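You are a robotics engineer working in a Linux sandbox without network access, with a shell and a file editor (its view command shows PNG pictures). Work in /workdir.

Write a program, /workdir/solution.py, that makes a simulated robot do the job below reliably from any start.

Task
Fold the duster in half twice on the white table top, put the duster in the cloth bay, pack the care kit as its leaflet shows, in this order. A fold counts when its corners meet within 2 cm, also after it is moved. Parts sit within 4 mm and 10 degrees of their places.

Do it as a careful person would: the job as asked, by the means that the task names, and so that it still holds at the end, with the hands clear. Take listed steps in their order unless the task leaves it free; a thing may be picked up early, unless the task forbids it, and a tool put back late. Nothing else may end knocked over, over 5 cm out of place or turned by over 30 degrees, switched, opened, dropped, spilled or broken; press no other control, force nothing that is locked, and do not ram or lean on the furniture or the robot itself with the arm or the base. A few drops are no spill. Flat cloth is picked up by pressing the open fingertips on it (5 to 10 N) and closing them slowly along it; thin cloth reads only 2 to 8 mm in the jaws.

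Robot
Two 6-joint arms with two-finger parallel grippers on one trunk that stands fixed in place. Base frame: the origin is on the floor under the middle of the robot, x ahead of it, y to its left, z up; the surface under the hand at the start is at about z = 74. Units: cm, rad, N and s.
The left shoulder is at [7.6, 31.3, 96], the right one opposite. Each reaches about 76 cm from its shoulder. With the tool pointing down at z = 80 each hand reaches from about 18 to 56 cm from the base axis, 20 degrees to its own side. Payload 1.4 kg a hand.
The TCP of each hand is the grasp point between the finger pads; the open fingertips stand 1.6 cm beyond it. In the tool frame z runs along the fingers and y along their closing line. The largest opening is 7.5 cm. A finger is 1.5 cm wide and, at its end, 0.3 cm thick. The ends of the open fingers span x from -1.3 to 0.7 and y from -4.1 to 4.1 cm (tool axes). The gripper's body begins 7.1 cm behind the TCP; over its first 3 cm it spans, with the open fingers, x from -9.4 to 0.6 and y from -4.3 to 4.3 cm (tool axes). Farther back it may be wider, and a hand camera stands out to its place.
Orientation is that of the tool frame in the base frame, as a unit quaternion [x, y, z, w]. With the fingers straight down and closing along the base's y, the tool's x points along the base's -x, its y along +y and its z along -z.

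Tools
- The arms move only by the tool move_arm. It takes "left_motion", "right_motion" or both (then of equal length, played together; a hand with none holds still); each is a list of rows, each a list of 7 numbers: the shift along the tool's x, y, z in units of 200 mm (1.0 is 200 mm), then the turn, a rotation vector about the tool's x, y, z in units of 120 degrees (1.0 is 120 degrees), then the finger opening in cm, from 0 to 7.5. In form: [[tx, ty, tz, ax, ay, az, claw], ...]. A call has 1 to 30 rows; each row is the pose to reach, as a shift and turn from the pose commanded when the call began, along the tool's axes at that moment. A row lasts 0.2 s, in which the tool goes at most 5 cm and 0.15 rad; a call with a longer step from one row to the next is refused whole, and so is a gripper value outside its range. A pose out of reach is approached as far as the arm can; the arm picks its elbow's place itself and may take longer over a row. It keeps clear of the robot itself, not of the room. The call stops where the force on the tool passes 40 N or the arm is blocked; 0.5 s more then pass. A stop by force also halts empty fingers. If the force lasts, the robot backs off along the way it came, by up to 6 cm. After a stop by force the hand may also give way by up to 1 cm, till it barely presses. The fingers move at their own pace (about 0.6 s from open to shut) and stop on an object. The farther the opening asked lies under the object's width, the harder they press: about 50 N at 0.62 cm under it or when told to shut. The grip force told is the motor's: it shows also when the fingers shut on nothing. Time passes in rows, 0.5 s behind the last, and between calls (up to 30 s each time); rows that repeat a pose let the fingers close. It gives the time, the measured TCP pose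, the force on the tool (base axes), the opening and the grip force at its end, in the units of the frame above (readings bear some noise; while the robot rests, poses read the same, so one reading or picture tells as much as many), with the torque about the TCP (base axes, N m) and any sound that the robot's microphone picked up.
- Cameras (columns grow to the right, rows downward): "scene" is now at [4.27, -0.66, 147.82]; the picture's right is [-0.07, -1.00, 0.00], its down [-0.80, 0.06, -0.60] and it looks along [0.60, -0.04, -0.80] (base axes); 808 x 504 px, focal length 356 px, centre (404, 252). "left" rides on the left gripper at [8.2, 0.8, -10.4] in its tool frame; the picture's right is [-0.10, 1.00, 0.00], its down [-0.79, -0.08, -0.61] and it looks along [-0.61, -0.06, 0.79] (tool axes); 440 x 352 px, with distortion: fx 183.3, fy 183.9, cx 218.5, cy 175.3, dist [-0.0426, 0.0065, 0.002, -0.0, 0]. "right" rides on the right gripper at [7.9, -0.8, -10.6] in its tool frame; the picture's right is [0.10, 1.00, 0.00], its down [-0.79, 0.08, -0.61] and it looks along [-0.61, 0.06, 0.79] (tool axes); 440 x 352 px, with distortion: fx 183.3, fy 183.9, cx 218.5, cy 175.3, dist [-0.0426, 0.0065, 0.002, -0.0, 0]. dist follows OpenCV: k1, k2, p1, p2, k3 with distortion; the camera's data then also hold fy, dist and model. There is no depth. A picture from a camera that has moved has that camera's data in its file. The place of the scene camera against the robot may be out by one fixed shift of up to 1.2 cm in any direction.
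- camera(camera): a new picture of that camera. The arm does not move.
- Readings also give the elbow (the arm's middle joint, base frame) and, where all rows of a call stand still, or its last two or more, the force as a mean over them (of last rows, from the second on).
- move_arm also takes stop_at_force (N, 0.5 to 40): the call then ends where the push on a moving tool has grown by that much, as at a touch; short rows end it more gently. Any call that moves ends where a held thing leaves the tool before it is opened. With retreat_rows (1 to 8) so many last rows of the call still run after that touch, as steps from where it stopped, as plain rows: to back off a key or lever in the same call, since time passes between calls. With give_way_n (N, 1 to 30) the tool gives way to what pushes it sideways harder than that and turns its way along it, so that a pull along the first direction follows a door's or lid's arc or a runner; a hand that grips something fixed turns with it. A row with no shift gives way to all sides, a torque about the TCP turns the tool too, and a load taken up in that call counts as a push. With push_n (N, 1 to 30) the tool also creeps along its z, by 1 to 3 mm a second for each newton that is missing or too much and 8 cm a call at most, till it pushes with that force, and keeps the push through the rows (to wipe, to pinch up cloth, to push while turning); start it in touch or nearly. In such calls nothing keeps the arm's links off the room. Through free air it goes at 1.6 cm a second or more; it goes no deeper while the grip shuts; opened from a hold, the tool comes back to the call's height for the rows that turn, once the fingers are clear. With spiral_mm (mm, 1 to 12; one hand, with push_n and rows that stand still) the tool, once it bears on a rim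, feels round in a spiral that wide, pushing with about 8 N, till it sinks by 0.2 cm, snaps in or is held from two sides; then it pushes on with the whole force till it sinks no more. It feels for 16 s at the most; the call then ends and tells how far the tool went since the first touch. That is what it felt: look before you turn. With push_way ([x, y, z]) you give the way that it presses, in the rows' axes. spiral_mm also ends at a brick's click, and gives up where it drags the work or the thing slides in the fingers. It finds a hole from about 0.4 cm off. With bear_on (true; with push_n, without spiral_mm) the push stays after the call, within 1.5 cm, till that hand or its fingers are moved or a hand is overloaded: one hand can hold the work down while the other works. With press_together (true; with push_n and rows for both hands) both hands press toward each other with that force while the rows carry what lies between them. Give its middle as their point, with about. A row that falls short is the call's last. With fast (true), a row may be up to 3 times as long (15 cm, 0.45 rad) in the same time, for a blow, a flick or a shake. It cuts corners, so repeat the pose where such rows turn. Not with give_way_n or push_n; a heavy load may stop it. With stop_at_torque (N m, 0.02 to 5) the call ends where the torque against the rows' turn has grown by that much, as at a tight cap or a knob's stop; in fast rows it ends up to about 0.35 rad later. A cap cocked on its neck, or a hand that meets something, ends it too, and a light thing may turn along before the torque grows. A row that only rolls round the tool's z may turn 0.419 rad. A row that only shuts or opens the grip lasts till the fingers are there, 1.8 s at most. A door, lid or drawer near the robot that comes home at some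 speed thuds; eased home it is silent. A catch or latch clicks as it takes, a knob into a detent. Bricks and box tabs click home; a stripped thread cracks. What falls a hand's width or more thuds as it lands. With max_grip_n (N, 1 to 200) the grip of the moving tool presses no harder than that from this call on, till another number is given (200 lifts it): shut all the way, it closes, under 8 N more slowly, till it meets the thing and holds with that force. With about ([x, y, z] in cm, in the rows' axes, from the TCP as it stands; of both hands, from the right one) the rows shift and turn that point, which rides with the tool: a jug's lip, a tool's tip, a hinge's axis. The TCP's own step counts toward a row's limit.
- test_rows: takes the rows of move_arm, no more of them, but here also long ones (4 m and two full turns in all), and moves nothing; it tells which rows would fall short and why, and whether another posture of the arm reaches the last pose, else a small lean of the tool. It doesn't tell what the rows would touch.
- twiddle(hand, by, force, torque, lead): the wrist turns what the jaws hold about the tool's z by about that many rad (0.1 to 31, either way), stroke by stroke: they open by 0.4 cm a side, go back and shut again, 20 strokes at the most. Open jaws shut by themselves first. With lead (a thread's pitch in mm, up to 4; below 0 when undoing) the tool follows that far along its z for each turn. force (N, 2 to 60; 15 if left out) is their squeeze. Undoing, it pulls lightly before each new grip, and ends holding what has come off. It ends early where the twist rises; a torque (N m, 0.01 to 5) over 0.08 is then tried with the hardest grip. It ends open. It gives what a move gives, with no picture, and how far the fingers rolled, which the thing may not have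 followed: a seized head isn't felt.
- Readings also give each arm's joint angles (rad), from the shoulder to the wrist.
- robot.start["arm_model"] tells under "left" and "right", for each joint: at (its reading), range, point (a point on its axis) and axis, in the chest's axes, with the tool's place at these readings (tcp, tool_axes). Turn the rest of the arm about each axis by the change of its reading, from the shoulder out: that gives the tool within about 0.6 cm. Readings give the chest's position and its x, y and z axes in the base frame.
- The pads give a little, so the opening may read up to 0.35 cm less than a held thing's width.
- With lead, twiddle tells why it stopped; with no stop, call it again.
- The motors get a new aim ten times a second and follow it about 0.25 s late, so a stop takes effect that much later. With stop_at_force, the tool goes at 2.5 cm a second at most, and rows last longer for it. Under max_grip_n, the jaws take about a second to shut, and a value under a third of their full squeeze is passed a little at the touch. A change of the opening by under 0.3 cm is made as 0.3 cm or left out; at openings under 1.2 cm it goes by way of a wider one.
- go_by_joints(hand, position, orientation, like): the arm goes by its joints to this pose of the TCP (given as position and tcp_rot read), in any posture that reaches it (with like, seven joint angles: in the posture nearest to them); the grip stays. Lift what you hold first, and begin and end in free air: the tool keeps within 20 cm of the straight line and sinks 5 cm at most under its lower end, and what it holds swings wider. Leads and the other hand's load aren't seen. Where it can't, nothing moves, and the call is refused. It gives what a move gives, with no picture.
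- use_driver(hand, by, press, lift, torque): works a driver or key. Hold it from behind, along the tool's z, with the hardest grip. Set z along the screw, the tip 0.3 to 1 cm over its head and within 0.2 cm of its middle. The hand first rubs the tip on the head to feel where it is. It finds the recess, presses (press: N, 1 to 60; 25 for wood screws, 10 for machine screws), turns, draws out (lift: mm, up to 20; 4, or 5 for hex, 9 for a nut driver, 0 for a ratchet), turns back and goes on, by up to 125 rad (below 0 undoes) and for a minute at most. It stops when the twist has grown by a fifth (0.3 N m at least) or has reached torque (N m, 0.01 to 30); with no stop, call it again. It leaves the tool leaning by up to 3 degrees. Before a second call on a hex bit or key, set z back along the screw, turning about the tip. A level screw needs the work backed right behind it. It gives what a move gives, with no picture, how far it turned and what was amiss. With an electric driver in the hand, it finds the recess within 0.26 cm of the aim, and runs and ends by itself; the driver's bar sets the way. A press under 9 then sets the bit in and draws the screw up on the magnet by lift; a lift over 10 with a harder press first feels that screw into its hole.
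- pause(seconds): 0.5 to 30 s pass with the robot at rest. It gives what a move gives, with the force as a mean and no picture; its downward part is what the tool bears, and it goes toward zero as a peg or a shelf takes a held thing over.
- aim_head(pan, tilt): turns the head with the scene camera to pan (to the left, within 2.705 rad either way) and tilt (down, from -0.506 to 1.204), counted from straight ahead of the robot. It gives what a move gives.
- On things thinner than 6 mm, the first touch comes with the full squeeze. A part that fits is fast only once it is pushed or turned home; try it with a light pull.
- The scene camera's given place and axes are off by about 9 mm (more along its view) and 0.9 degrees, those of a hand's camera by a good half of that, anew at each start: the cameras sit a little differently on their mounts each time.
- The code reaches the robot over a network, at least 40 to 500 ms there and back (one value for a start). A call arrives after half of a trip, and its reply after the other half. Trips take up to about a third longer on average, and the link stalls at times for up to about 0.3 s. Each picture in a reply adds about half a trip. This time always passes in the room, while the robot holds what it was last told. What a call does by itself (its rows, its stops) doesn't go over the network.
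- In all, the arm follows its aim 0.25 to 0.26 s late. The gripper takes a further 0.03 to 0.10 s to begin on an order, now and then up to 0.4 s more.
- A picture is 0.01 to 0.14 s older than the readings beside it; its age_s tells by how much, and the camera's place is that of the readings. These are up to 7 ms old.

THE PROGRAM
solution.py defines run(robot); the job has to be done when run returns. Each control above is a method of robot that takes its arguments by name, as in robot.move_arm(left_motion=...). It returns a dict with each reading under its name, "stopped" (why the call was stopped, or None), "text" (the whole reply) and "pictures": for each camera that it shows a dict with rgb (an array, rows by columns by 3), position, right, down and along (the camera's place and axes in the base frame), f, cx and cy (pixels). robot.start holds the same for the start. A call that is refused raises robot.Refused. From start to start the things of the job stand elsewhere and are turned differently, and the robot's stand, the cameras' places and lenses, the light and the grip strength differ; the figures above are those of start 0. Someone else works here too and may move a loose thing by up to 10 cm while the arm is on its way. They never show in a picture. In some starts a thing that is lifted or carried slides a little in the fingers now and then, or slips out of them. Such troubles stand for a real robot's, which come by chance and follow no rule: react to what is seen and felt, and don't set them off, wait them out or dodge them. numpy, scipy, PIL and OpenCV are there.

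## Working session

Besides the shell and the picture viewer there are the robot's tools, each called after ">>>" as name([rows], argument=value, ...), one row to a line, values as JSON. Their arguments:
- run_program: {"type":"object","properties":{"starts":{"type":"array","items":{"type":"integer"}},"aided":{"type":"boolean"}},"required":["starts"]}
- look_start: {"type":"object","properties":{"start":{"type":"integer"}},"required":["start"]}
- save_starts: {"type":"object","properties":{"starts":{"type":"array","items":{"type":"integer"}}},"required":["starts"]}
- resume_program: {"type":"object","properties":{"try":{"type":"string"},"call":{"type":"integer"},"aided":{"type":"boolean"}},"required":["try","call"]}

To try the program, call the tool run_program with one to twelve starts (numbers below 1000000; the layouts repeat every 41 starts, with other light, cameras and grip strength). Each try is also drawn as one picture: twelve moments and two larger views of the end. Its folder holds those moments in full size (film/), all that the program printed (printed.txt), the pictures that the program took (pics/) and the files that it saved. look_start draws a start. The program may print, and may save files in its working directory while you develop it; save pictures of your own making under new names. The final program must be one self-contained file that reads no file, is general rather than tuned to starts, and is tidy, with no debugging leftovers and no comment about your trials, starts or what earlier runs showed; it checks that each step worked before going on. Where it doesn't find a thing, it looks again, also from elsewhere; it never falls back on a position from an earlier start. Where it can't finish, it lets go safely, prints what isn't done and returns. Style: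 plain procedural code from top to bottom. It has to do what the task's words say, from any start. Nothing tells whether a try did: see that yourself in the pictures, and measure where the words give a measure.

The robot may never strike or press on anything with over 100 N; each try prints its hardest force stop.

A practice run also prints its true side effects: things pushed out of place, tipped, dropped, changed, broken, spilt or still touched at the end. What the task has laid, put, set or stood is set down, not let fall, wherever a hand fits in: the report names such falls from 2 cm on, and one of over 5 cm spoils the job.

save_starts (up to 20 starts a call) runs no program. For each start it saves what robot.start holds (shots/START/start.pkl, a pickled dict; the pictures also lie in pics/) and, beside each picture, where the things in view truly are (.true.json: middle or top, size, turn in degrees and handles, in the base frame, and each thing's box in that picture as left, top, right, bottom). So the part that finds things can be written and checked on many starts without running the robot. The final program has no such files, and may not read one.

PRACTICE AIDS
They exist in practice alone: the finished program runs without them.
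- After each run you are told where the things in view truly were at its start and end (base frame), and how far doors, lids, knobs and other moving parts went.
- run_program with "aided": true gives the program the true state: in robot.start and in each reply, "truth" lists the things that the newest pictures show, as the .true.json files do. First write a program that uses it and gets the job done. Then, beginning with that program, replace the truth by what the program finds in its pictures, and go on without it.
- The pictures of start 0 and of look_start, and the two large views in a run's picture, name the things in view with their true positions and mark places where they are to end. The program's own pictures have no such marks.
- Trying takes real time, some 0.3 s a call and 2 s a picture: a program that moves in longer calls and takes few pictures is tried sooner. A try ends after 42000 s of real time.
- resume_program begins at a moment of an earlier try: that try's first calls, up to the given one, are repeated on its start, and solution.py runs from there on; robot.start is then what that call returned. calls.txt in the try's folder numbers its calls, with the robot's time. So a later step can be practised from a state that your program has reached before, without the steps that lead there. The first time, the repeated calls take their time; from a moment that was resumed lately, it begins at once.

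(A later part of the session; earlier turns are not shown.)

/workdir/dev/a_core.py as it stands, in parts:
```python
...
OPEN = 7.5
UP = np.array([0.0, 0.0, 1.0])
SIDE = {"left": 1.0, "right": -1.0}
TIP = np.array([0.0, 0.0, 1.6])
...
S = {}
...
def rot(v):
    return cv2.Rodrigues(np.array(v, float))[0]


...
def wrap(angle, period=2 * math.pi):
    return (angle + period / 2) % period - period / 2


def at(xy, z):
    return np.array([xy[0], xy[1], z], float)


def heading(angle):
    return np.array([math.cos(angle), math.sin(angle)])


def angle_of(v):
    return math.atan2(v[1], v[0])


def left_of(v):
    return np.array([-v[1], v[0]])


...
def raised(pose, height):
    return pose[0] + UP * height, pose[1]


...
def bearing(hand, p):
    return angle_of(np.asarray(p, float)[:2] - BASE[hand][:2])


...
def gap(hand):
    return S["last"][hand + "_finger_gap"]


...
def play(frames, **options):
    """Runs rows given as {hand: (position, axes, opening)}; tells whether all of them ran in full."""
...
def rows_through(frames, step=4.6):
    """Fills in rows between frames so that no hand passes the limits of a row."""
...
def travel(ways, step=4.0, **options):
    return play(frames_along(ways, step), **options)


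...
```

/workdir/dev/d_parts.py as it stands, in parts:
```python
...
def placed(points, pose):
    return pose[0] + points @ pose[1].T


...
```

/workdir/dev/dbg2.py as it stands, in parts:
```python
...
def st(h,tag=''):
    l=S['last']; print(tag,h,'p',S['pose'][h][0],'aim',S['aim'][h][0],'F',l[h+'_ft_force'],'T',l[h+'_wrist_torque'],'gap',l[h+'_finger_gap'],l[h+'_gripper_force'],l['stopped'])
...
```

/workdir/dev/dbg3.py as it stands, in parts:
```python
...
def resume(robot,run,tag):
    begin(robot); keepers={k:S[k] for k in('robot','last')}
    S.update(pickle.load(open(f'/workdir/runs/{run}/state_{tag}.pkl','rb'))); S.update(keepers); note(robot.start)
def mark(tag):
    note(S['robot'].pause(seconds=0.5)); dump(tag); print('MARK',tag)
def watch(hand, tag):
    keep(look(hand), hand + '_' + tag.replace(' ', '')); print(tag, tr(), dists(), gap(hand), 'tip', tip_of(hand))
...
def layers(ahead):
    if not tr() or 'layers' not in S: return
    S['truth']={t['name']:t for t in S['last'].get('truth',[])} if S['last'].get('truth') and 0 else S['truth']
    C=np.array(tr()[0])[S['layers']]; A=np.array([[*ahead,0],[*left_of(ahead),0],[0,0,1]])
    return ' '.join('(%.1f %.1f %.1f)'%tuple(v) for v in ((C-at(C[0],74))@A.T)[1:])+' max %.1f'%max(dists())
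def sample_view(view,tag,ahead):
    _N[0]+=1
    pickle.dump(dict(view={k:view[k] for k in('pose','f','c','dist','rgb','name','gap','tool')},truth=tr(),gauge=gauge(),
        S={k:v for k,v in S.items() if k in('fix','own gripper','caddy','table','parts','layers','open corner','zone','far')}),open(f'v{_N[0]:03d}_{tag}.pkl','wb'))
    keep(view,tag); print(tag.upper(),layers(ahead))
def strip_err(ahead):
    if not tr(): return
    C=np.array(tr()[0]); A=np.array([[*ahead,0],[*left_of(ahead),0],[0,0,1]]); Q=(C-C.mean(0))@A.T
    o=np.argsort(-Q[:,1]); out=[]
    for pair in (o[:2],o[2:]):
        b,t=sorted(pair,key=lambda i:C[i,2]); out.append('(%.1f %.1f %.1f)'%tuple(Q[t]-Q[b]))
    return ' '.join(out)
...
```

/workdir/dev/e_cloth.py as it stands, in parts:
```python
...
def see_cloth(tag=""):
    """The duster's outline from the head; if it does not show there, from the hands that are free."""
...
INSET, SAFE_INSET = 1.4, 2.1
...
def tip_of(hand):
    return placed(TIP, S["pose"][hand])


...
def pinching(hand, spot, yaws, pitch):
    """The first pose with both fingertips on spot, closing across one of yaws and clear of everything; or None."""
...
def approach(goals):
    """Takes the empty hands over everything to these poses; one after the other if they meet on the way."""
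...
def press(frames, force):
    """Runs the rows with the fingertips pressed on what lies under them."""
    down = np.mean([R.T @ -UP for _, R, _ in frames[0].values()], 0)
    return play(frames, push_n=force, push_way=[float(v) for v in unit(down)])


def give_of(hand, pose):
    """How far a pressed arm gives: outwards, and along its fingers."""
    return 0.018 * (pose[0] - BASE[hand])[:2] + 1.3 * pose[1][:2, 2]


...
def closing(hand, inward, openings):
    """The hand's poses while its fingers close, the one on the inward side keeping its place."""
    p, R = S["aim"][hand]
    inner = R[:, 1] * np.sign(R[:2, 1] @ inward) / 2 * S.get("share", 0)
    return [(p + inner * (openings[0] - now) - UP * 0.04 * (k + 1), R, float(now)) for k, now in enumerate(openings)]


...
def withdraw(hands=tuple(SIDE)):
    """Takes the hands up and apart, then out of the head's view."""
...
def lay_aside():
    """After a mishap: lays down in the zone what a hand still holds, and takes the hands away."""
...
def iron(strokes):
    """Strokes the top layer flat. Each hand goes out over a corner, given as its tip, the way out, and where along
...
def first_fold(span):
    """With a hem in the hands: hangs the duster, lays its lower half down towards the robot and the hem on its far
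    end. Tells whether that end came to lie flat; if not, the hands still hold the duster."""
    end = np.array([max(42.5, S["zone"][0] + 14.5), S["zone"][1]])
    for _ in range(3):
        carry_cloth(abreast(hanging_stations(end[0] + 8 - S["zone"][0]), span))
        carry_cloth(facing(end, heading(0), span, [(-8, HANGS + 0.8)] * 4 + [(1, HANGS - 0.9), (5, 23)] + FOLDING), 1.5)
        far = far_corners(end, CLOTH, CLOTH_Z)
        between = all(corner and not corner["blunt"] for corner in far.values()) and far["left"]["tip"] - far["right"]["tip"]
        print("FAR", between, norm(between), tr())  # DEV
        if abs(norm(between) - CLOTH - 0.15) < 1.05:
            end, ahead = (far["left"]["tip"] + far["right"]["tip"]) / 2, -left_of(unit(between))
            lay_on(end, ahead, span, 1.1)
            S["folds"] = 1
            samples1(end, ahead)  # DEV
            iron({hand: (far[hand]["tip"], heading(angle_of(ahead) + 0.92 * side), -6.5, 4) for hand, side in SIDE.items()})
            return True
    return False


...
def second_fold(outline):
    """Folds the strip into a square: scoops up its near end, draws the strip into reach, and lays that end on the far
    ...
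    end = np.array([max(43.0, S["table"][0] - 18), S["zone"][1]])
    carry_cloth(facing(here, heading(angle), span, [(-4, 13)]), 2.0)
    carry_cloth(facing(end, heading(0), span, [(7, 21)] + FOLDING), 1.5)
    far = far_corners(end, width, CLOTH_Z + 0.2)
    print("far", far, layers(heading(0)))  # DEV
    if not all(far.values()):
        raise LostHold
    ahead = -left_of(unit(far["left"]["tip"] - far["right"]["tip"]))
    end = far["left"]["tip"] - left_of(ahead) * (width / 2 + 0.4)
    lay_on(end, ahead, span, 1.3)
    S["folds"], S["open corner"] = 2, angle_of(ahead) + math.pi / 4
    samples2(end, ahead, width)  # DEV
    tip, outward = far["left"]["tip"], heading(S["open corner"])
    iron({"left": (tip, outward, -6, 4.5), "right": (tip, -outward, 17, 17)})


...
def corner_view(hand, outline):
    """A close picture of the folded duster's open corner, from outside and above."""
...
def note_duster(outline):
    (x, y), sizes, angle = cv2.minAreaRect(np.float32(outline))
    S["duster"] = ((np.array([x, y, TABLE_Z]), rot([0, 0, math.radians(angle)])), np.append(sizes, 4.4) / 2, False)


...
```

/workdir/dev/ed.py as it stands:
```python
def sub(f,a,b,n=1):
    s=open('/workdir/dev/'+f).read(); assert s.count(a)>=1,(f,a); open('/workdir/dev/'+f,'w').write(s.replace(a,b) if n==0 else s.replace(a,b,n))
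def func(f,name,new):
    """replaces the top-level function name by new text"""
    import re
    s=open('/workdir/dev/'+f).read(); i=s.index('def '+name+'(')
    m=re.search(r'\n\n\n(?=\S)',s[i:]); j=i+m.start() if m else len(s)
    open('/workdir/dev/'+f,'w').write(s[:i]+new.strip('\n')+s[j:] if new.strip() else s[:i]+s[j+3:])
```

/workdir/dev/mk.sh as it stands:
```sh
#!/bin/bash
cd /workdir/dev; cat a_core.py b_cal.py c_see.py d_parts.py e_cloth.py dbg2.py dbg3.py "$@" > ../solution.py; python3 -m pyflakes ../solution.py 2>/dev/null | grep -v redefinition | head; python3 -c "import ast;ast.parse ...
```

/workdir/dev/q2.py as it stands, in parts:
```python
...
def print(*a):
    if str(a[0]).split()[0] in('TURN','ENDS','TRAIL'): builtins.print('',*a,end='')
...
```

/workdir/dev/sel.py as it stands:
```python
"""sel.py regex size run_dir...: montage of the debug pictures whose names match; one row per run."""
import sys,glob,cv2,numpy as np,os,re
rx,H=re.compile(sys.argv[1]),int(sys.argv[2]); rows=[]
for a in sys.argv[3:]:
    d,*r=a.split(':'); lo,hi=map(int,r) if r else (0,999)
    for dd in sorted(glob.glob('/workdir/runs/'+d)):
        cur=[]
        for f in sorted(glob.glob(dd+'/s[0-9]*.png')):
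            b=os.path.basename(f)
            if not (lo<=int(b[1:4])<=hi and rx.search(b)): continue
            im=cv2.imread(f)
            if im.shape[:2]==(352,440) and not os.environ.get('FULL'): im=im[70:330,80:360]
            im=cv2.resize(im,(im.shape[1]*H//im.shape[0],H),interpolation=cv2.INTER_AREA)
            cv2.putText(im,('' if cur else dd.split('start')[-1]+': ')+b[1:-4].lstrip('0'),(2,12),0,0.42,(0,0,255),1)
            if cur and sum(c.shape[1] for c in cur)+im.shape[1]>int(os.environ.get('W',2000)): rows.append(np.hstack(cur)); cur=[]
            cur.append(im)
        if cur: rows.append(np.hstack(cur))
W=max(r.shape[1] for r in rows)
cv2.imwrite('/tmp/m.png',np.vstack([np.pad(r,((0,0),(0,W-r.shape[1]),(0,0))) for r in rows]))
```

View /tmp/m.png

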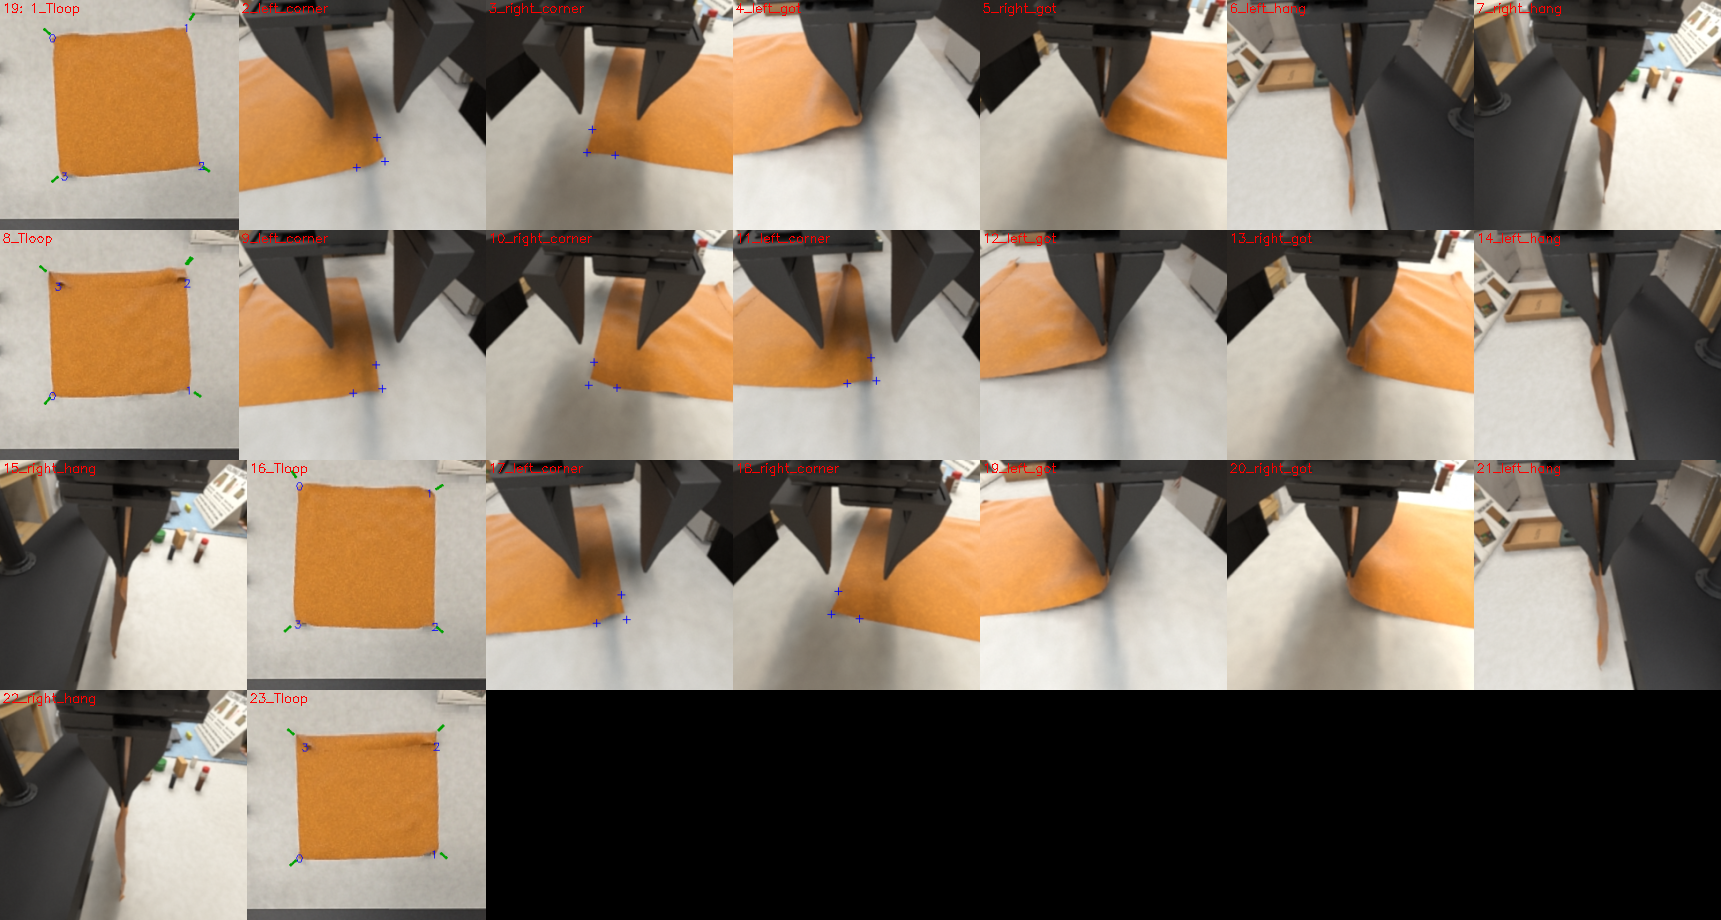

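```bash
cd /workdir/dev; python3 s2.py '080*'; python3 s2.py '077*'; grep -n "^INSET\|^OUTSIDE\|^TRAIL" e_cloth_v*.py; grep -h "FAR" ../runs/080*/log.txt | cut -c1-150
```

```text
0: 10=23 T slip! 13=39 N 15=33 T slip! 18=37 T 21=43 U arm! 24=78 E ?! 28=95 E f f f FOLDED (-0.6 -0.6 1.6) (-2.9 1.9 1.1) 46=51 49=52 STRIP(1.4 3.6) REL 18.3 61=27 PACKET(18.3) 67=27 BAY(4.7)
10: slip! T T T slip! U U arm! lost T T slip! N T slip!
11: 12=22 T 15=51 U 18=73 E 22=89 E f FOLDED (-0.7 0.6 1.1) (-0.6 1.0 1.7) 36=51 39=51 STRIP(1.4 2.0) REL 2.3 51=27 PACKET(2.3) 57=26 BAY(2.1) 60=26 T slip! 63=30 T 66=41 N 68=69 U
18: slip! 8=24 T 11=44 U 14=54 N 16=98 E f FOLDED (4.1 0.2 1.4) (-4.8 -0.1 1.1) 30=46 rej(4.3 4.9 29.1) unf slip! 33=39 T 36=39 T 39=42 T 42=41 U 45=47 U slip! 48=67 N
21: 16=22 T 19=43 U slip! 22=71 E f FOLDED (-1.2 0.1 0.9) (0.1 1.0 1.5) 36=50 39=51 rej(1.7 1.8 29.0) U lost 42=51 U arm! lost 44=51 U arm! lost arm! 46=51 T 49=30 T 52=30 T 55=34 T
22: 12=22 T 15=23 T 18=50 U 21=51 N 23=40 T 26=61 U 29=72 E 33=85 U 36=59 N 38=80 U arm! lost 40=80 N 42=69 U 46=73 N
24: 12=20 T 15=36 T slip! 18=43 N 20=35 T 23=50 U 26=78 E 30=95 E f FOLDED (-0.7 -1.2 0.6) (0.3 0.6 0.1) 44=51 47=51 STRIP(0.7 1.5) REL 3.1 59=27 PACKET(3.1) 65=27 BAY(3.4) 68=27 T 71=42 U body!
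25: 14=21 T 17=34 T 20=40 U 23=46 U 26=56 E 30=79 N 32=80 U body! 35=57 U slip! 38=60 E f f f FOLDED (-0.9 -3.2 1.1) (0.5 0.9 0.7) 56=49 rej(1.2 3.5 28.7) unf 59=70 N
26: 10=25 T 13=52 E 17=68 E 21=86 E f FOLDED (-0.2 -1.3 1.1) (0.0 0.3 1.5) 35=50 38=50 rej(1.4 1.6 29.7) U arm! lost 41=50 U arm! lost arm! 44=50 U arm! lost 47=50 U arm! lost arm! 50=50 T lost 53=30 T slip! 56=37 U 59=45 U 62=77 U 65=63 N slip! 67=79 U
3: 10=23 T 13=41 U arm! lost 15=41 U arm! lost 17=41 T 20=32 T 23=25 T 26=28 T slip! 29=26 T 32=42 U 35=74 E 39=75 N
5: 6=21 T slip! 9=44 U 12=61 U arm! 15=54 U slip! 18=60 U slip! 22=71 E 26=97 E f FOLDED (-2.0 -0.6 1.6) (-1.8 0.5 2.0) 40=50 43=50 STRIP(2.0 2.7) lost 46=50 STRIP(2.0 2.7) REL 3.2 58=28 PACKET(3.2) 64=26 BAY(2.8) 67=26 T 70=28 T slip!
8: 12=25 T 15=44 N 17=53 U slip! 20=79 U 23=76 E 27=87 E 31=87 E f f FOLDED (-4.7 -0.6 0.3) (-4.0 0.3 3.3) 47=47 rej(4.7 5.1 27.9) unf slip! 50=36 T slip! 53=35 T slip! 56=40 N 58=80 U arm! lost 60=80 U arm! lost
0: 10=23 T 12=24 N 14=47 U body! 17=70 U 20=75 E 23=88 F ?! 30=51 STRIP(0.3 1.0) REL 2.5 44=28 PACKET(2.6) 50=27 BAY(3.1) 53=27 T 55=22 N slip! 57=22 T slip! 59=26 N 61=45 U arm! 64=59 N 66=54 U arm! 69=70 E 72=78 U arm! lost 74=78 U 77=77 U arm! 80=87 E 83=86 F
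10: 12=21 T 14=32 N slip! 16=43 U 19=41 N 21=53 E 24=51 U 27=55 U 30=72 U 33=62 E 36=85 E 39=83 F 42=92 F ?! 49=53 STRIP(1.8 6.4) REL 13.0 63=28 rej(0.7 4.2 13.2) T 65=32 N 67=61 E 70=85 E 73=89 E
11: 12=22 T slip! 14=28 N 16=45 U slip! 19=40 U slip! 22=63 U arm! 25=60 N 27=77 F 30=84 N 32=79 F slip! 39=50 STRIP(1.5 1.6) lost 46=28 rej(3.4 4.3 12.3) T 48=26 N 50=27 T 52=54 N 54=45 U slip! 57=69 N 59=47 U slip! 62=42 N slip! 64=41 U 67=35 T slip! 69=33 N 71=40 T
19: 12=21 T 14=27 N slip! 16=40 U slip! 19=71 E 22=97 F 29=51 STRIP(1.4 3.4) lost 36=35 rej(5.6 6.6 16.1) T 38=28 N 40=44 U 43=78 U 46=56 N 48=80 F 51=76 E 54=80 F 61=51 rej(1.8 3.7 29.6) U lost 64=51 N 66=48 U 69=44 N slip! 71=61 N slip! 73=64 U 76=51 U 79=49 N arm! 81=64 N 83=60 N 85=61 U arm!
21: slip! 16=22 T 18=36 N 20=43 N lost 22=43 U lost 25=43 N lost 27=43 N lost 29=43 N lost 31=43 N lost 33=43 U 36=36 T ?! 38=37 N 40=59 N arm! 42=70 U 45=67 N 47=55 U 50=56 U 53=70 E U 56=47 E 59=47 N 61=44 U 64=67 U 67=80 F U 70=70 N
22: 12=22 T 14=37 N slip! 16=42 U arm! 19=40 T 21=28 N 23=44 U 26=65 N 28=69 U arm! lost arm! 30=69 U 33=62 E U 36=53 E slip! 39=63 U arm! 42=67 U 45=72 E U 48=55 U slip! 51=61 U slip! 54=51 U 57=49 E N 59=84 E 62=97 F 69=51 rej(1.8 6.5 29.1) N 71=63 E U
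24: 12=20 T 14=37 N slip! 16=45 T 18=42 U 21=42 N 23=46 U 26=54 E 29=82 F 36=52 STRIP(0.4 0.8) REL 4.3 50=27 PACKET(3.5) 56=27 BAY(3.2) 59=27 T 61=24 N 63=23 T 65=20 N 67=31 T 69=34 N slip! 71=37 T 73=27 N 75=28 T 77=24 N arm! 79=25 T 81=28 N slip! 83=34 T 85=28 N
25: 14=21 T 16=28 N slip! 18=30 T 20=40 N slip! 22=54 U 25=35 T 27=35 N 29=51 U 32=69 U body! 35=54 U 38=69 U arm! lost ?! 40=69 U 43=70 U body! 46=81 U 49=74 E 52=82 E 55=92 U arm! 58=75 U arm! 61=59 U arm! 64=61 E 67=79 E 70=89 E 73=92 U arm! lost
26: 10=25 T slip! 12=38 U slip! 15=39 T 17=39 U 20=60 U arm! 23=56 U 26=62 N slip! 28=96 E 31=83 N 33=56 U 36=54 U 39=64 E 42=83 F 49=53 STRIP(2.0 4.1) lost 56=30 rej(3.4 4.9 13.0) T 58=34 N 60=33 T 62=28 N 64=46 U 67=73 E 70=96 F 77=50 rej(0.7 2.8 29.9) U lost 80=50 U lost 83=50 U
3: 10=23 T 12=30 N 14=39 T 16=35 N slip! 18=48 U 21=77 U 24=77 F 27=97 F 34=52 STRIP(1.9 3.0) REL 13.3 48=28 rej(1.0 2.9 12.3) T slip! 50=20 T 52=32 N slip! 54=34 T 56=35 N 58=48 U 61=44 U 64=38 T 66=25 N 68=24 T 70=28 N 72=33 T slip! 74=31 N 76=28 T
5: 6=21 T 8=38 N 10=43 U slip! 13=78 U 16=64 E U 19=69 E 22=89 F 29=52 STRIP(1.5 3.9) lost 32=52 STRIP(1.5 3.9) lost 35=52 STRIP(1.5 3.9) lost 38=52 STRIP(1.5 3.9) lost 41=52 STRIP(1.5 3.9) lost 44=52 STRIP(1.5 3.9) lost 47=52 STRIP(1.5 3.9) lost 50=52 STRIP(1.5 3.9) lost 53=52 STRIP(1.5 3.9) lost 56=52 STRIP(1.5 3.9) lost 59=52 STRIP(1.5 3.9) lost 62=52 STRIP(1.5 3.9) lost 65=52 STRIP(1.5 3.9) lost 68=52 STRIP(1.5 3.9) lost 71=52 STRIP(1.5 3.9) lost 74=52 STRIP(1.5 3.9) lost 77=52 STRIP(1.5 3.9) lost 80=52 STRIP(1.5 3.9) lost 83=52 STRIP(1.5 3.9) lost 86=52 STRIP(1.5 3.9) lost 89=52 STRIP(1.5 3.9) lost 92=52 STRIP(1.5 3.9) lost 95=52 STRIP(1.5 3.9) lost
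8: 12=25 T 14=33 N 16=62 U 19=75 E 22=87 F 29=51 STRIP(1.2 4.7) REL 8.8 43=26 rej(0.7 2.1 9.2) T 45=36 N slip! 47=45 U slip! 50=77 U arm! 53=47 N 55=63 U arm! lost 57=63 U arm! lost ?! 59=63 U arm! lost 61=63 U arm! lost ?! 63=63 U arm! lost ?! 65=63 U arm! lost ?! 67=63 U arm! lost ?! 69=63 U arm! lost 71=63 U arm! lost ?! 73=63 U arm! lost ?! 75=63 U arm! lost ?! 77=63 U arm! lost 79=63 U 82=44 U slip! 85=30 T 87=30 N slip! 89=56 U slip! 92=65 N slip! 94=75 E
e_cloth_v2.py:115:OUTSIDE, DEPTH = 1.2, 4.0
e_cloth_v3.py:131:OUTSIDE, DEPTH = 1.2, 4.0
e_cloth_v4.py:135:OUTSIDE, DEPTH = 1.2, 4.0
e_cloth_v5.py:134:OUTSIDE, DEPTH = 1.2, 4.0
e_cloth_v6.py:122:OUTSIDE, DEPTH = 1.2, 4.0
e_cloth_v7.py:126:OUTSIDE, DEPTH = 1.2, 4.0
e_cloth_v8.py:131:OUTSIDE, DEPTH = 1.2, 4.0
e_cloth_v8.py:137:TRAIL, HELD = 0.65, 2.6
e_cloth_v9.py:131:OUTSIDE, DEPTH = 1.2, 4.0
e_cloth_v9.py:133:INSET, SAFE_INSET = 1.4, 2.1
e_cloth_v9.py:137:TRAIL, HELD = 0.65, 2.6
 646.7 FAR [-0.1 28.1] 28.1001779353797 ([[32.7, 13.3, 80.3], [33.2, -13.9, 80.4], [41.8, -15.5, 75.5], [42.0, 13.3, 74.7]], 0.51, 82.0)
 660.2 FAR [-0.2 28.2] 28.200709210940072 ([[32.8, 13.2, 80.3], [33.1, -13.9, 80.4], [41.7, -15.7, 75.3], [41.7, 13.2, 74.7]], 0.51, 82.0)
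 673.6 FAR [ 0.4 28.3] 28.30282671395209 ([[32.8, 13.2, 80.4], [33.2, -13.9, 80.3], [41.4, -15.7, 75.3], [41.6, 13.3, 74.7]], 0.52, 82.1)
 414.1 FAR [-0.2 28.6] 28.600699292150182 ([[43.4, -17.4, 74.8], [34.6, -17.1, 80.1], [34.5, 11.3, 80.5], [43.6, 11.2, 74.2]], 0.56, 81.8)
 371.3 FAR [ 0.8 29.1] 29.110994486619656 ([[47.0, -15.4, 74.2], [38.6, -14.4, 80.2], [38.2, 13.7, 80.3], [46.9, 13.2, 75.6]], 0.48, 82.1)
 540.5 FAR [ 0.6 28.4] 28.406337321097908 ([[32.9, -17.3, 80.5], [41.5, -18.2, 74.4], [41.8, 10.1, 74.6], [33.0, 10.3, 81.1]], 0.52, 82.2)
 568.4 FAR [ 0.1 28.8] 28.800173610587834 ([[41.8, 11.4, 74.7], [41.7, -17.6, 74.9], [32.9, -16.9, 80.2], [32.8, 9.6, 81.8]], 0.51, 82.1)
 813.2 FAR [ 0.9 27.6] 27.61467001432391 ([[31.9, 8.2, 81.8], [31.9, -16.5, 81.3], [40.5, -17.3, 75.1], [41.2, 10.2, 74.1]], 0.52, 82.1)
 826.9 FAR [ 1.4 28.1] 28.13485382936972 ([[31.8, 8.2, 81.7], [31.6, -16.5, 81.3], [40.4, -17.8, 74.9], [41.4, 10.1, 74.1]], 0.53, 82.0)
 840.3 FAR [ 1.1 28.7] 28.72107240337658 ([[31.9, 8.2, 81.7], [31.8, -16.5, 81.3], [40.4, -18.0, 74.5], [41.3, 10.1, 74.1]], 0.53, 81.9)
 365.7 FAR [ 0.  28.7] 28.7 ([[34.2, -9.8, 80.2], [43.8, -9.4, 74.3], [42.6, 19.6, 75.5], [34.3, 16.6, 81.7]], 0.52, 81.9)
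 495.4 FAR [ 0.6 29.5] 29.50610106401725 ([[33.1, 10.0, 80.5], [42.0, 10.3, 74.3], [41.4, -18.3, 74.1], [33.0, -16.9, 80.6]], 0.54, 82.2)
 504.0 FAR False 0.0 ([[42.4, 9.9, 74.3], [38.6, -17.4, 74.1], [33.2, -16.2, 80.6], [33.5, 11.2, 80.4]], 0.49, 82.1)
 516.2 FAR [ 3.1 28.8] 28.96635979891156 ([[42.2, 9.8, 74.3], [39.3, -17.8, 74.1], [33.1, -16.2, 80.6], [33.5, 11.1, 80.3]], 0.5, 82.0)
```

```bash
cd /workdir/dev; ls ../runs | sed -n '/^053/,/^064/p' | tr '\n' ' '; W=1900 python3 sel.py '.' 150 055* 057* 059* 060*
```

```text
053_start11 054_start11 055_start11 056_start11 057_start11 058_start11 059_start11 060_start11 061_start11 062_start11 063_start11 064_start11 
```

View /tmp/m.png

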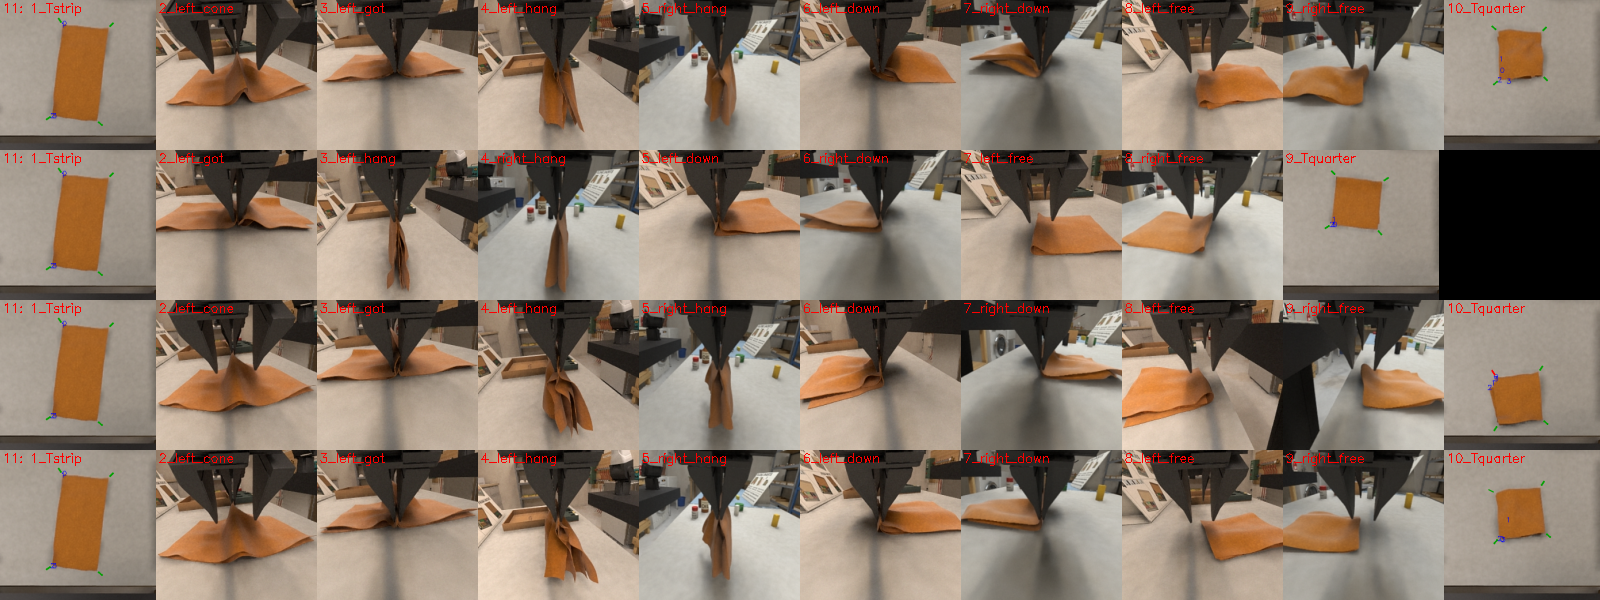

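```bash
cd /workdir/dev; sed -n '/^def first_fold/,/^def /p' e_cloth_v7.py; W=1900 python3 sel.py '.' 140 077_start10:42:49 077_start19:22:29 077_start22:62:69 077_start26:42:49 077_start3:27:34 077_start5:22:29 077_start8:22:29 077_start24:29:36 077_start0:23:30
```

```text
def first_fold(corners):
    """Lifts the flat duster along its middle line, draws it taut and turns it in the air. Then lays it down to the
    right, as a strip that points ahead. Tells whether the hands could reach it."""
    holds = {hand: middle_hold(hand, corners[hand]) for hand in SIDE}
    if not fit_together(holds):
        return False
    holds = take_up(holds, GATHER, exact=True)
    middle, across = (holds["left"]["spot"] + holds["right"]["spot"]) / 2, holds["left"]["spot"] - holds["right"]["spot"]
    span, way = norm(across), heading(STRIP_HEADING - math.pi / 2)
    turn = STRIP_HEADING - angle_of(across)
    graze = S["graze"]  # DEV
    hang = np.array([S["zone"][0] + CLOTH / 2 + 4, max(-4.0, S["table"][1] + 1)]) - way * (HALF_HANGS + graze)

    def ways(stations):
        return {hand: [holding(hand, spot + side * span / 2 * heading(angle_of(across) + share * turn), height,
                               rot(at(left_of(way) * trail, 0)) @ tool(angle_of(across) + share * turn, holds[hand]["pitch"]))
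                       for spot, height, share, trail in stations] for hand, side in SIDE.items()}

    carry_cloth(ways([(middle, 5, 0, 0), (middle, HALF_HANGS + 2.5, 0, 0)]), 2.0)
    for _ in range(6):
        print("   span %.2f %.2f" % (span, norm(tip_of("left") - tip_of("right"))))  # DEV
        if span - norm(tip_of("left") - tip_of("right")) > 0.7:
            break
        span += 0.7
        carry_cloth(ways([(middle, HALF_HANGS + 2.5, 0, 0)]))
    carry_cloth(ways([(middle + share * (hang - middle), HALF_HANGS + 2.5, share, 0) for share in np.linspace(0.1, 1, 10)]
                     + [(hang, HALF_HANGS + 1.5, 1, 0)] * 4), 2.0)
    for hand in SIDE: watch(hand, "hang")  # DEV
    # The lower edges first only graze the table, so that they trail and do not tuck under.
    stations = ((graze, HALF_HANGS - 1.3, 0), (graze + HALF_HANGS - 3.5, 2.2, 0.6), (graze + HALF_HANGS, 1.2, 0.6))
    carry_cloth(ways([(hang + way * gone, height, 1, trail) for gone, height, trail in stations]), 1.5)
    for hand in SIDE: watch(hand, "down")  # DEV
    slip_off(way, *SIDE)
    return True


def facing(end, ahead, span, stations):
```

View /tmp/m.png

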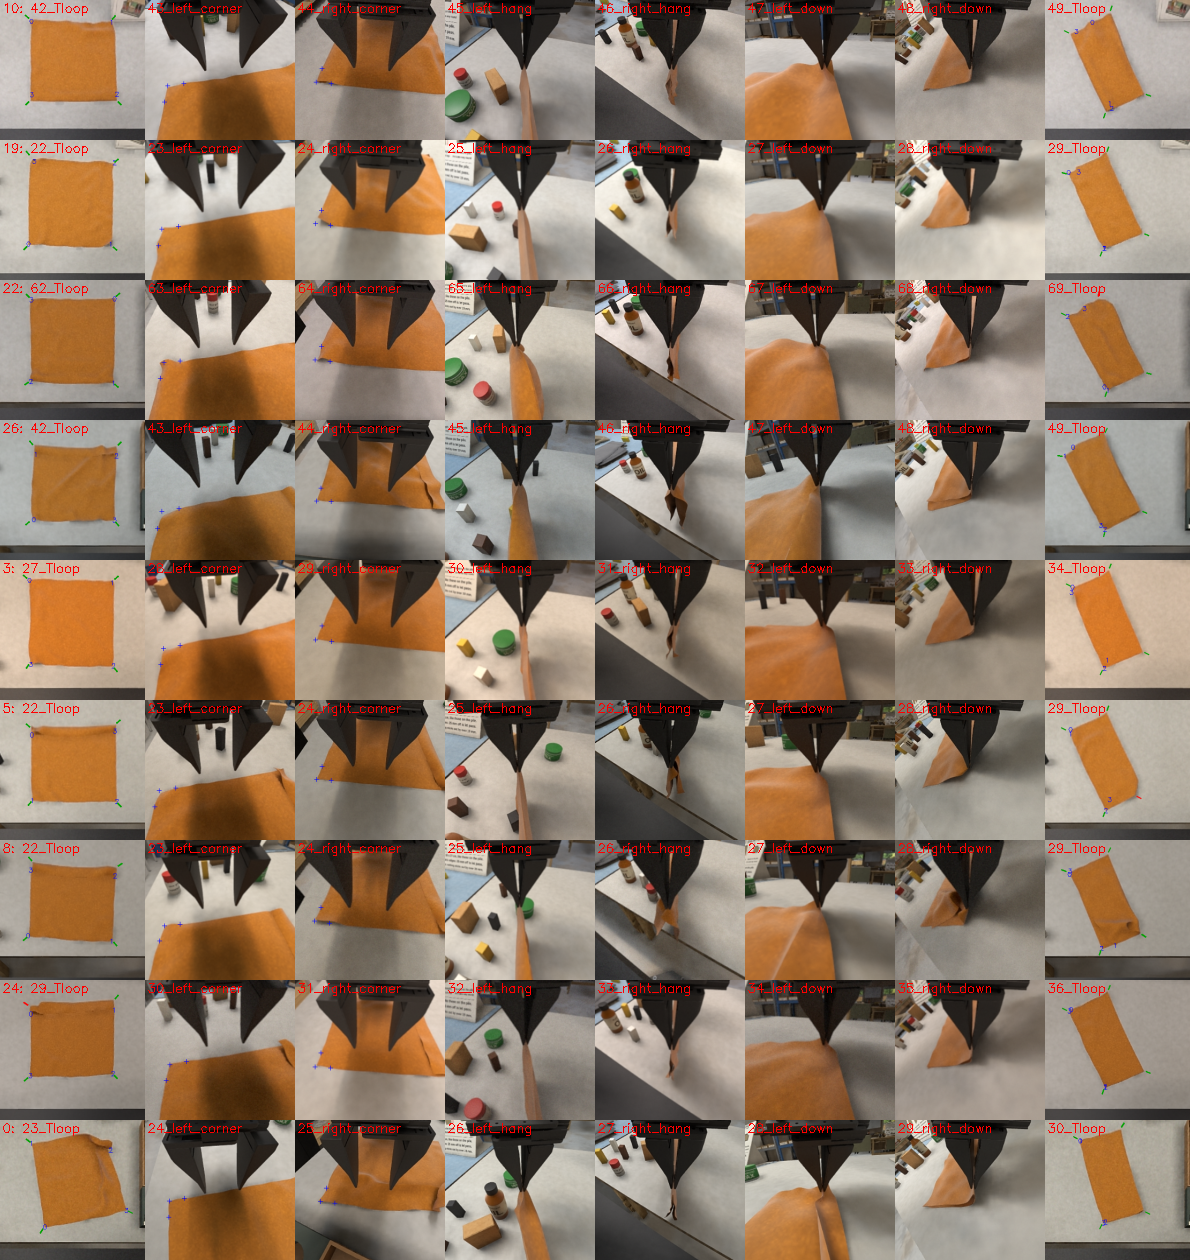

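```bash
cd /workdir/runs; for r in 080_start11 080_start24 080_start5 080_start0 077_start0 077_start24 077_start8 073_start1; do echo "== $r"; grep -E "STRIP|SCOOP|^ *[0-9.]+ far|RELEASED|IRONED|PACKET|BAY" $r/log.txt | sed -e 's/{.*}//' -e 's/(\[\[.*//' | cut -c1-160 | tail -8; done; for s in 7 1 4; do grep -n "MARK strip" 082_start$s/log.txt; done; grep -n "pause" 082_start7/calls.txt | tail -5;  grep -n "pause" 082_start1/calls.txt | tail -5; grep -n "pause" 082_start4/calls.txt | tail -5
```

```text
== 080_start11
 466.6 STRIP -0.044302217365685514 (-0.6 0.7 1.0) (-0.5 1.2 1.6)
 504.1 far  (-1.0 -0.7 1.6) (-9.0 -1.4 7.4) (-9.1 -1.1 6.5) max 11.5
 512.6 RELEASED (-0.4 0.1 0.1) (1.4 -0.5 1.4) (-0.8 -0.8 0.7) max 2.3
 538.5 PACKET (-0.3 0.2 0.1) (1.2 -0.8 1.4) (-0.9 -0.6 0.7) max 2.3
 589.5 INBAY True False
 593.2 BAY (0.1 0.0 1.5) (1.5 -1.2 2.3) (-0.1 -0.9 1.7) max 2.1
== 080_start24
 615.2 STRIP -0.07970188668140121 (-0.8 -1.2 0.6) (0.3 0.6 0.1)
 647.8 far  (-0.8 0.4 0.9) (-10.3 -1.0 8.6) (-16.7 -11.5 1.6) max 20.3
 655.1 RELEASED (-0.4 0.5 0.1) (-0.3 -1.0 1.1) (-2.6 -0.6 1.7) max 3.1
 678.8 PACKET (-0.5 0.4 0.1) (-0.0 -1.0 1.1) (-2.5 -1.1 1.7) max 3.1
 728.4 INBAY True False
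 731.7 BAY (-0.2 0.1 1.3) (-0.3 -2.0 1.6) (-3.2 -1.0 1.9) max 3.4
== 080_start5
 547.6 STRIP 0.031429765818950184 (-0.6 -0.7 1.8) (-1.6 0.6 2.1)
 575.0 STRIP 0.03078491881169043 (-0.6 -0.7 1.8) (-1.6 0.6 2.1)
 612.4 far  (-0.6 -1.6 2.2) (-9.4 -0.8 6.8) (-9.6 -1.5 5.8) max 11.6
 620.5 RELEASED (-0.3 -0.3 1.2) (-2.2 1.5 1.3) (-3.1 0.4 0.9) max 3.2
 646.6 PACKET (-0.3 -0.2 1.2) (-1.9 1.8 1.3) (-3.0 0.8 0.9) max 3.2
 697.3 INBAY True False
 701.1 BAY (0.2 0.0 1.0) (-0.4 1.1 1.1) (-2.4 1.1 1.0) max 2.8
== 080_start0
 727.0 STRIP -0.05716288858578711 (-0.3 -0.5 1.3) (-2.7 2.1 1.1)
 764.2 far  (-2.9 -2.3 2.0) (-10.8 1.0 5.7) (-18.7 -11.7 1.9) max 22.1
 772.7 RELEASED (-3.8 -2.1 0.4) (-3.3 0.1 2.9) (-16.6 -7.7 2.0) max 18.3
 799.6 PACKET (-3.2 -2.9 0.3) (-3.4 -1.0 2.8) (-14.2 -11.5 2.0) max 18.3
 855.1 INBAY True True
 859.3 BAY (-3.5 -3.0 0.7) (-1.6 -1.8 1.8) (-2.4 -1.0 1.8) max 4.7
== 077_start0
 465.1 STRIP (0.1 0.3 0.1) (-29.2 0.3 0.6) (-29.1 -0.5 0.1) max 29.3
 501.5 far  (-0.1 0.3 0.1) (-9.5 1.1 6.3) (-9.5 0.2 6.0) max 11.4
 510.0 RELEASED (-0.1 0.2 0.1) (0.4 -1.1 0.6) (-0.9 -1.8 1.4) max 2.5
 544.7 PACKET (-0.0 0.2 0.1) (0.6 -1.0 0.6) (-0.8 -1.8 1.5) max 2.6
 599.9 INBAY True True
 604.0 BAY (0.0 0.0 0.5) (0.2 -1.8 1.0) (-1.2 -2.7 1.4) max 3.1
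== 077_start24
 515.2 STRIP (-0.3 0.7 0.1) (-29.0 0.3 0.4) (-29.2 0.4 0.1) max 29.2
 546.4 far  (-0.3 0.5 0.1) (-9.8 -1.9 6.0) (-9.8 -2.1 5.7) max 11.6
 553.4 RELEASED (0.0 0.6 0.1) (-0.7 -0.1 1.0) (-2.7 -2.3 1.7) max 4.3
 581.6 PACKET (0.6 0.1 0.1) (-0.3 0.6 1.0) (-1.7 2.0 1.9) max 3.5
 627.0 INBAY True False
 630.2 BAY (-0.3 -0.4 0.5) (-1.6 -0.8 0.8) (-2.8 -0.2 2.0) max 3.2
== 077_start8
 366.9 STRIP (-1.1 0.6 0.1) (-29.6 -3.8 0.3) (-28.7 0.9 0.2) max 29.8
 403.6 far  (-0.9 0.3 0.2) (-2.5 -9.2 2.5) (-7.2 0.5 7.0) max 11.7
 410.5 RELEASED (-0.8 0.4 0.2) (-2.4 -8.3 0.2) (0.7 -0.1 0.4) max 8.8
== 073_start1
 443.7 STRIP (0.7 0.5 0.2) (-28.8 0.5 0.7) (-28.8 0.2 0.1) max 29.5
 493.4 far  (0.9 0.7 0.1) (-9.3 0.1 6.7) (-8.5 -0.6 7.1) max 12.2
 502.0 RELEASED (0.9 0.7 0.1) (0.7 0.6 1.6) (-0.4 -0.6 0.8) max 2.0
 538.4 PACKET (1.0 0.5 0.2) (1.1 0.6 0.8) (-0.3 -0.1 1.0) max 1.6
 592.3 INBAY True False
 598.0 BAY (0.5 0.3 0.6) (0.6 0.6 0.9) (-0.4 0.7 1.0) max 1.0
161: 509.3 MARK strip35
154: 510.5 MARK strip36
242: 750.0 MARK strip52
33:33 35.5 s pause
382:382 407.7 s pause
421:421 484.8 s pause
430:430 509.3 s pause
472:472 581.2 s pause
33:33 44.0 s pause
212:212 404.6 s pause
251:251 483.6 s pause
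260:260 510.5 s pause
304:304 596.6 s pause
351:351 577.6 s pause
378:378 632.2 s pause
418:418 723.9 s pause
427:427 750.0 s pause
468:468 832.2 s pause
```

```bash
cd /workdir/dev; sed -n '/^def hand_points/,/^def overviews/p' d_parts.py; sed -n '/^def look/,/^def /p' c_see.py; sed -n '/^def studied/,/^def /p' c_see.py
```

```text
def hand_points(opening):
    """Points on the fingers, the gripper's body and its camera, in tool axes."""
    body = [[-4.4 + 5 * math.cos(a), 5 * math.sin(a), z] for a in np.arange(10) * math.pi / 5
            for z in (-7.1, -10.0, -14.0, -18.0)]
    rail = [[x, y, -7.1] for x in (0.6, -2.0, -4.5, -7.0) for y in np.linspace(-7, 7, 7)]
    camera = [[8.6 + x, y, -11.4 + z] for x in (-1.7, 1.7) for y in (-2.2, 0, 2.2) for z in (-1.7, 1.7)]
    return np.vstack([finger_points(opening, 1), finger_points(opening, -1), body, rail, camera, [[4.0, 0, -11.0]]])


def placed(points, pose):
    return pose[0] + points @ pose[1].T


def table_spots(step, border):
    x, y = S["table"]
    return grid((max(x - 34 + border, 17), y - 59 + border), (x + 34 - border, y + 59 - border), step)


def is_upright(pose):
    return pose[1][2, 2] > 0.95


def search_part(name, views, near=None, stands=False):
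    """Looks for the part in these pictures wherever nothing else is known to be. Gives its support and pose."""
    spots = table_spots(0.5, 1.5)
    if near is not None:
        spots = spots[np.linalg.norm(spots - near[:2], axis=1) < 6]
    places = np.column_stack([spots, np.full(len(spots), TABLE_Z + 1)])
    things = obstacles((name, "duster", "plate", "caddy", "bay"))
    free = np.min([distances(places, thing) - 2 * (key == "leaflet") for key, thing in things.items()], 0) > 0.3
    x, y, _ = ((places - S["caddy"][0]) @ S["caddy"][1]).T
    on_caddy = (np.abs(x) < CADDY_HALF[0]) & (np.abs(y) < CADDY_HALF[1])
    levels = [(TABLE_Z, ~on_caddy)]
    if not stands:
        levels += [(TABLE_Z + FOAM_Z, on_caddy & (x < BAY_X - BAY_HALF)), (TABLE_Z + 0.9, on_caddy & (x > BAY_X - BAY_HALF))]
    found = [(0.0, None)]
    for level, there in levels:
        for fallen in (False,) if stands else (False, True):
            if (free & there).any():
                score, pose = find_part(name, views, spots[free & there], level, fallen)
                found.append((score - 0.04 * fallen - 0.1 * (level > TABLE_Z), pose))
    print("search", name, len(views), *["%.2f %s" % (a, b[0].round(1)) for a, b in found if b and a > 0.2], S["truth"].get(TN[name], {}).get("centre"))  # DEV
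    return max(found, key=lambda pair: pair[0])


def overviews(spot, hand=None):
def look(name):
    return studied(picture(name))


def likeness(view, colour):
def studied(cam):
    """Adds to a picture what the searches need: what the robot itself hides, its colours and its edges."""
    rgb = cam["rgb"]
    pixels = np.dstack(np.meshgrid(np.arange(1.5, rgb.shape[1], 4), np.arange(1.5, rgb.shape[0], 4)))
    on_plate = np.zeros(pixels.shape[:2], bool)
    for level in PLATE[2] + np.array([0.2, -4.0, -8.0]):
        x, y, _ = np.moveaxis(on_plane(cam, pixels, level), -1, 0)
        on_plate |= (x < PLATE[0] + 1.2) & (np.abs(y) < PLATE[1]) & (cam["pose"][0][2] > level)
    hidden = cv2.resize(np.uint8(on_plate), rgb.shape[1::-1])
    if cam["name"] in SIDE:
        mounted = dict(cam, pose=S["fix"][cam["name"]]["mount"])
        below = int(project(mounted, [0.7, 0, -5.5])[1])
        hidden[below:] |= S["own gripper"][cam["name"]][below:]
        for side in (1, -1):
            cv2.fillPoly(hidden, [cv2.convexHull(np.int32(project(mounted, finger_points(cam["gap"], side)) + 0.5))], 1)
        hidden = cv2.dilate(hidden, np.ones((7, 7), np.uint8))
    table = np.stack(np.meshgrid(np.arange(20.0, 75, 1.5), np.arange(-65.0, 45, 1.5), TABLE_Z), -1).reshape(-1, 3)
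    seen = sample(rgb * (1 - hidden[..., None]), project(cam, table), 0).astype(float)
    seen = seen[(seen.min(1) > 0.68 * seen.max(1)) & (seen.min(1) > 0.6 * np.percentile(seen.min(1), 99))]
    logs = np.log((rgb + 6.0) / ((np.median(seen, 0) if len(seen) > 8 else np.full(3, 165.0)) + 6)).astype(np.float32)
    root = np.sqrt(rgb.astype(np.float32) + 4)
    soft = cv2.GaussianBlur(root, (0, 0), 0.9)
    across, down = cv2.Sobel(soft, -1, 1, 0, scale=1 / 8), cv2.Sobel(soft, -1, 0, 1, scale=1 / 8)
    return dict(cam, free=1 - hidden, root=root, likeness={},
                tones=np.dstack([logs[..., 0] - logs[..., 1], logs[..., 1] - logs[..., 2], logs.mean(2)]),
                slopes=np.dstack([(across ** 2).sum(2), (across * down).sum(2), (down ** 2).sum(2)]))


def look(name):
```

```bash
cd /workdir/dev; python3 - <<'E'
from ed import *
f='e_cloth.py'
func(f,'iron','''
def smooth(hand, corner, way, aside):
    """One fingertip pins the duster down short of this corner, the other one sweeps this way out over it."""
    spot = corner - 6.3 * way + aside
    pose = pinching(hand, spot + way, [bearing(hand, spot) + wrap(angle_of(way) + math.pi / 2 - bearing(hand, spot), math.pi)], 0.1)
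    if pose is None:
        return
    R = rot(at(-left_of(way) * S.get("bias", 0.06), 0)) @ pose[1]
    outwards = R[:, 1] * np.sign(R[:2, 1] @ way)
    p = at(spot, S["felt table"][hand] + 0.5) - R @ TIP
    S["grip"][hand] = 0.6
    approach({hand: raised((p, R), 3.0)})
    if play(rows_through([{hand: (p + UP * up, R, 0.6)} for up in (1.2, 0.3, 0.3)], 2.0)):
        openings = [0.6] * 5 + list(np.arange(1.0, 7.6, 0.5)) + [OPEN] * 2
        press([{hand: (p - at(give_of(hand, (p, R)), 0) * min(k / 6, 0.6) + outwards * (opening - 0.6) / 2, R, float(opening))}
               for k, opening in enumerate(openings)], 3)
        st(hand, "smoothed"); print("   pin off", tip_of(hand) - outwards * 3.45 - placed(TIP, (p, R)))  # DEV
    travel({hand: [raised(S["aim"][hand], 4.0)]}, 2.0)
    watch(hand, "smoothed"); print("SMOOTHED", way, layers(S["ahead"]) if S["folds"] == 2 else strip_err(S["ahead"]))  # DEV
''')
sub(f,'''            iron({hand: (far[hand]["tip"], heading(angle_of(ahead) + 0.92 * side), -6.5, 4) for hand, side in SIDE.items()})
''','')
sub(f,'''    tip, outward = far["left"]["tip"], heading(S["open corner"])
    iron({"left": (tip, outward, -6, 4.5), "right": (tip, -outward, 17, 17)})''','''    withdraw(["right"])
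    mark("laid")  # DEV
    tip = far["left"]["tip"]
    smooth("left", tip, ahead, -1.5 * left_of(ahead))
    smooth("left", tip, left_of(ahead), -1.5 * ahead)
    smooth("left", tip, heading(S["open corner"]), 0.0)''')
sub(f,'''    end = far["left"]["tip"] - left_of(ahead) * (width / 2 + 0.4)''','''    end = far["left"]["tip"] - left_of(ahead) * (span / 2 + SAFE_INSET) + 0.4 * ahead''')
sub(f,'''S.get("share", 0)''','''S.get("share", 1)''')
E
cat > m3.py <<'E'

def run(robot):
    t = round(robot.start['time'], 1)
    run_, tag = {509.3: ('082_start7', 'strip35'), 510.5: ('082_start1', 'strip36'), 750.0: ('082_start4', 'strip52')}[t]
    resume(robot, run_, tag)
    S['shut'] = {'left': 0.25, 'right': 0.2}
    for _ in range(2):
        try:
            outline = see_cloth('loop'); note_duster(outline)
            second_fold(outline)
            withdraw(); outline = see_cloth('loop'); note_duster(outline)
            sample_view(corner_view('left', outline), 'packet', heading(S['open corner'] - math.pi / 4))
            break
        except LostHold:
            print('LOST', gap('left'), gap('right')); lay_aside()
E
./mk.sh m0.py m3.py
```

```text
(no output)
```

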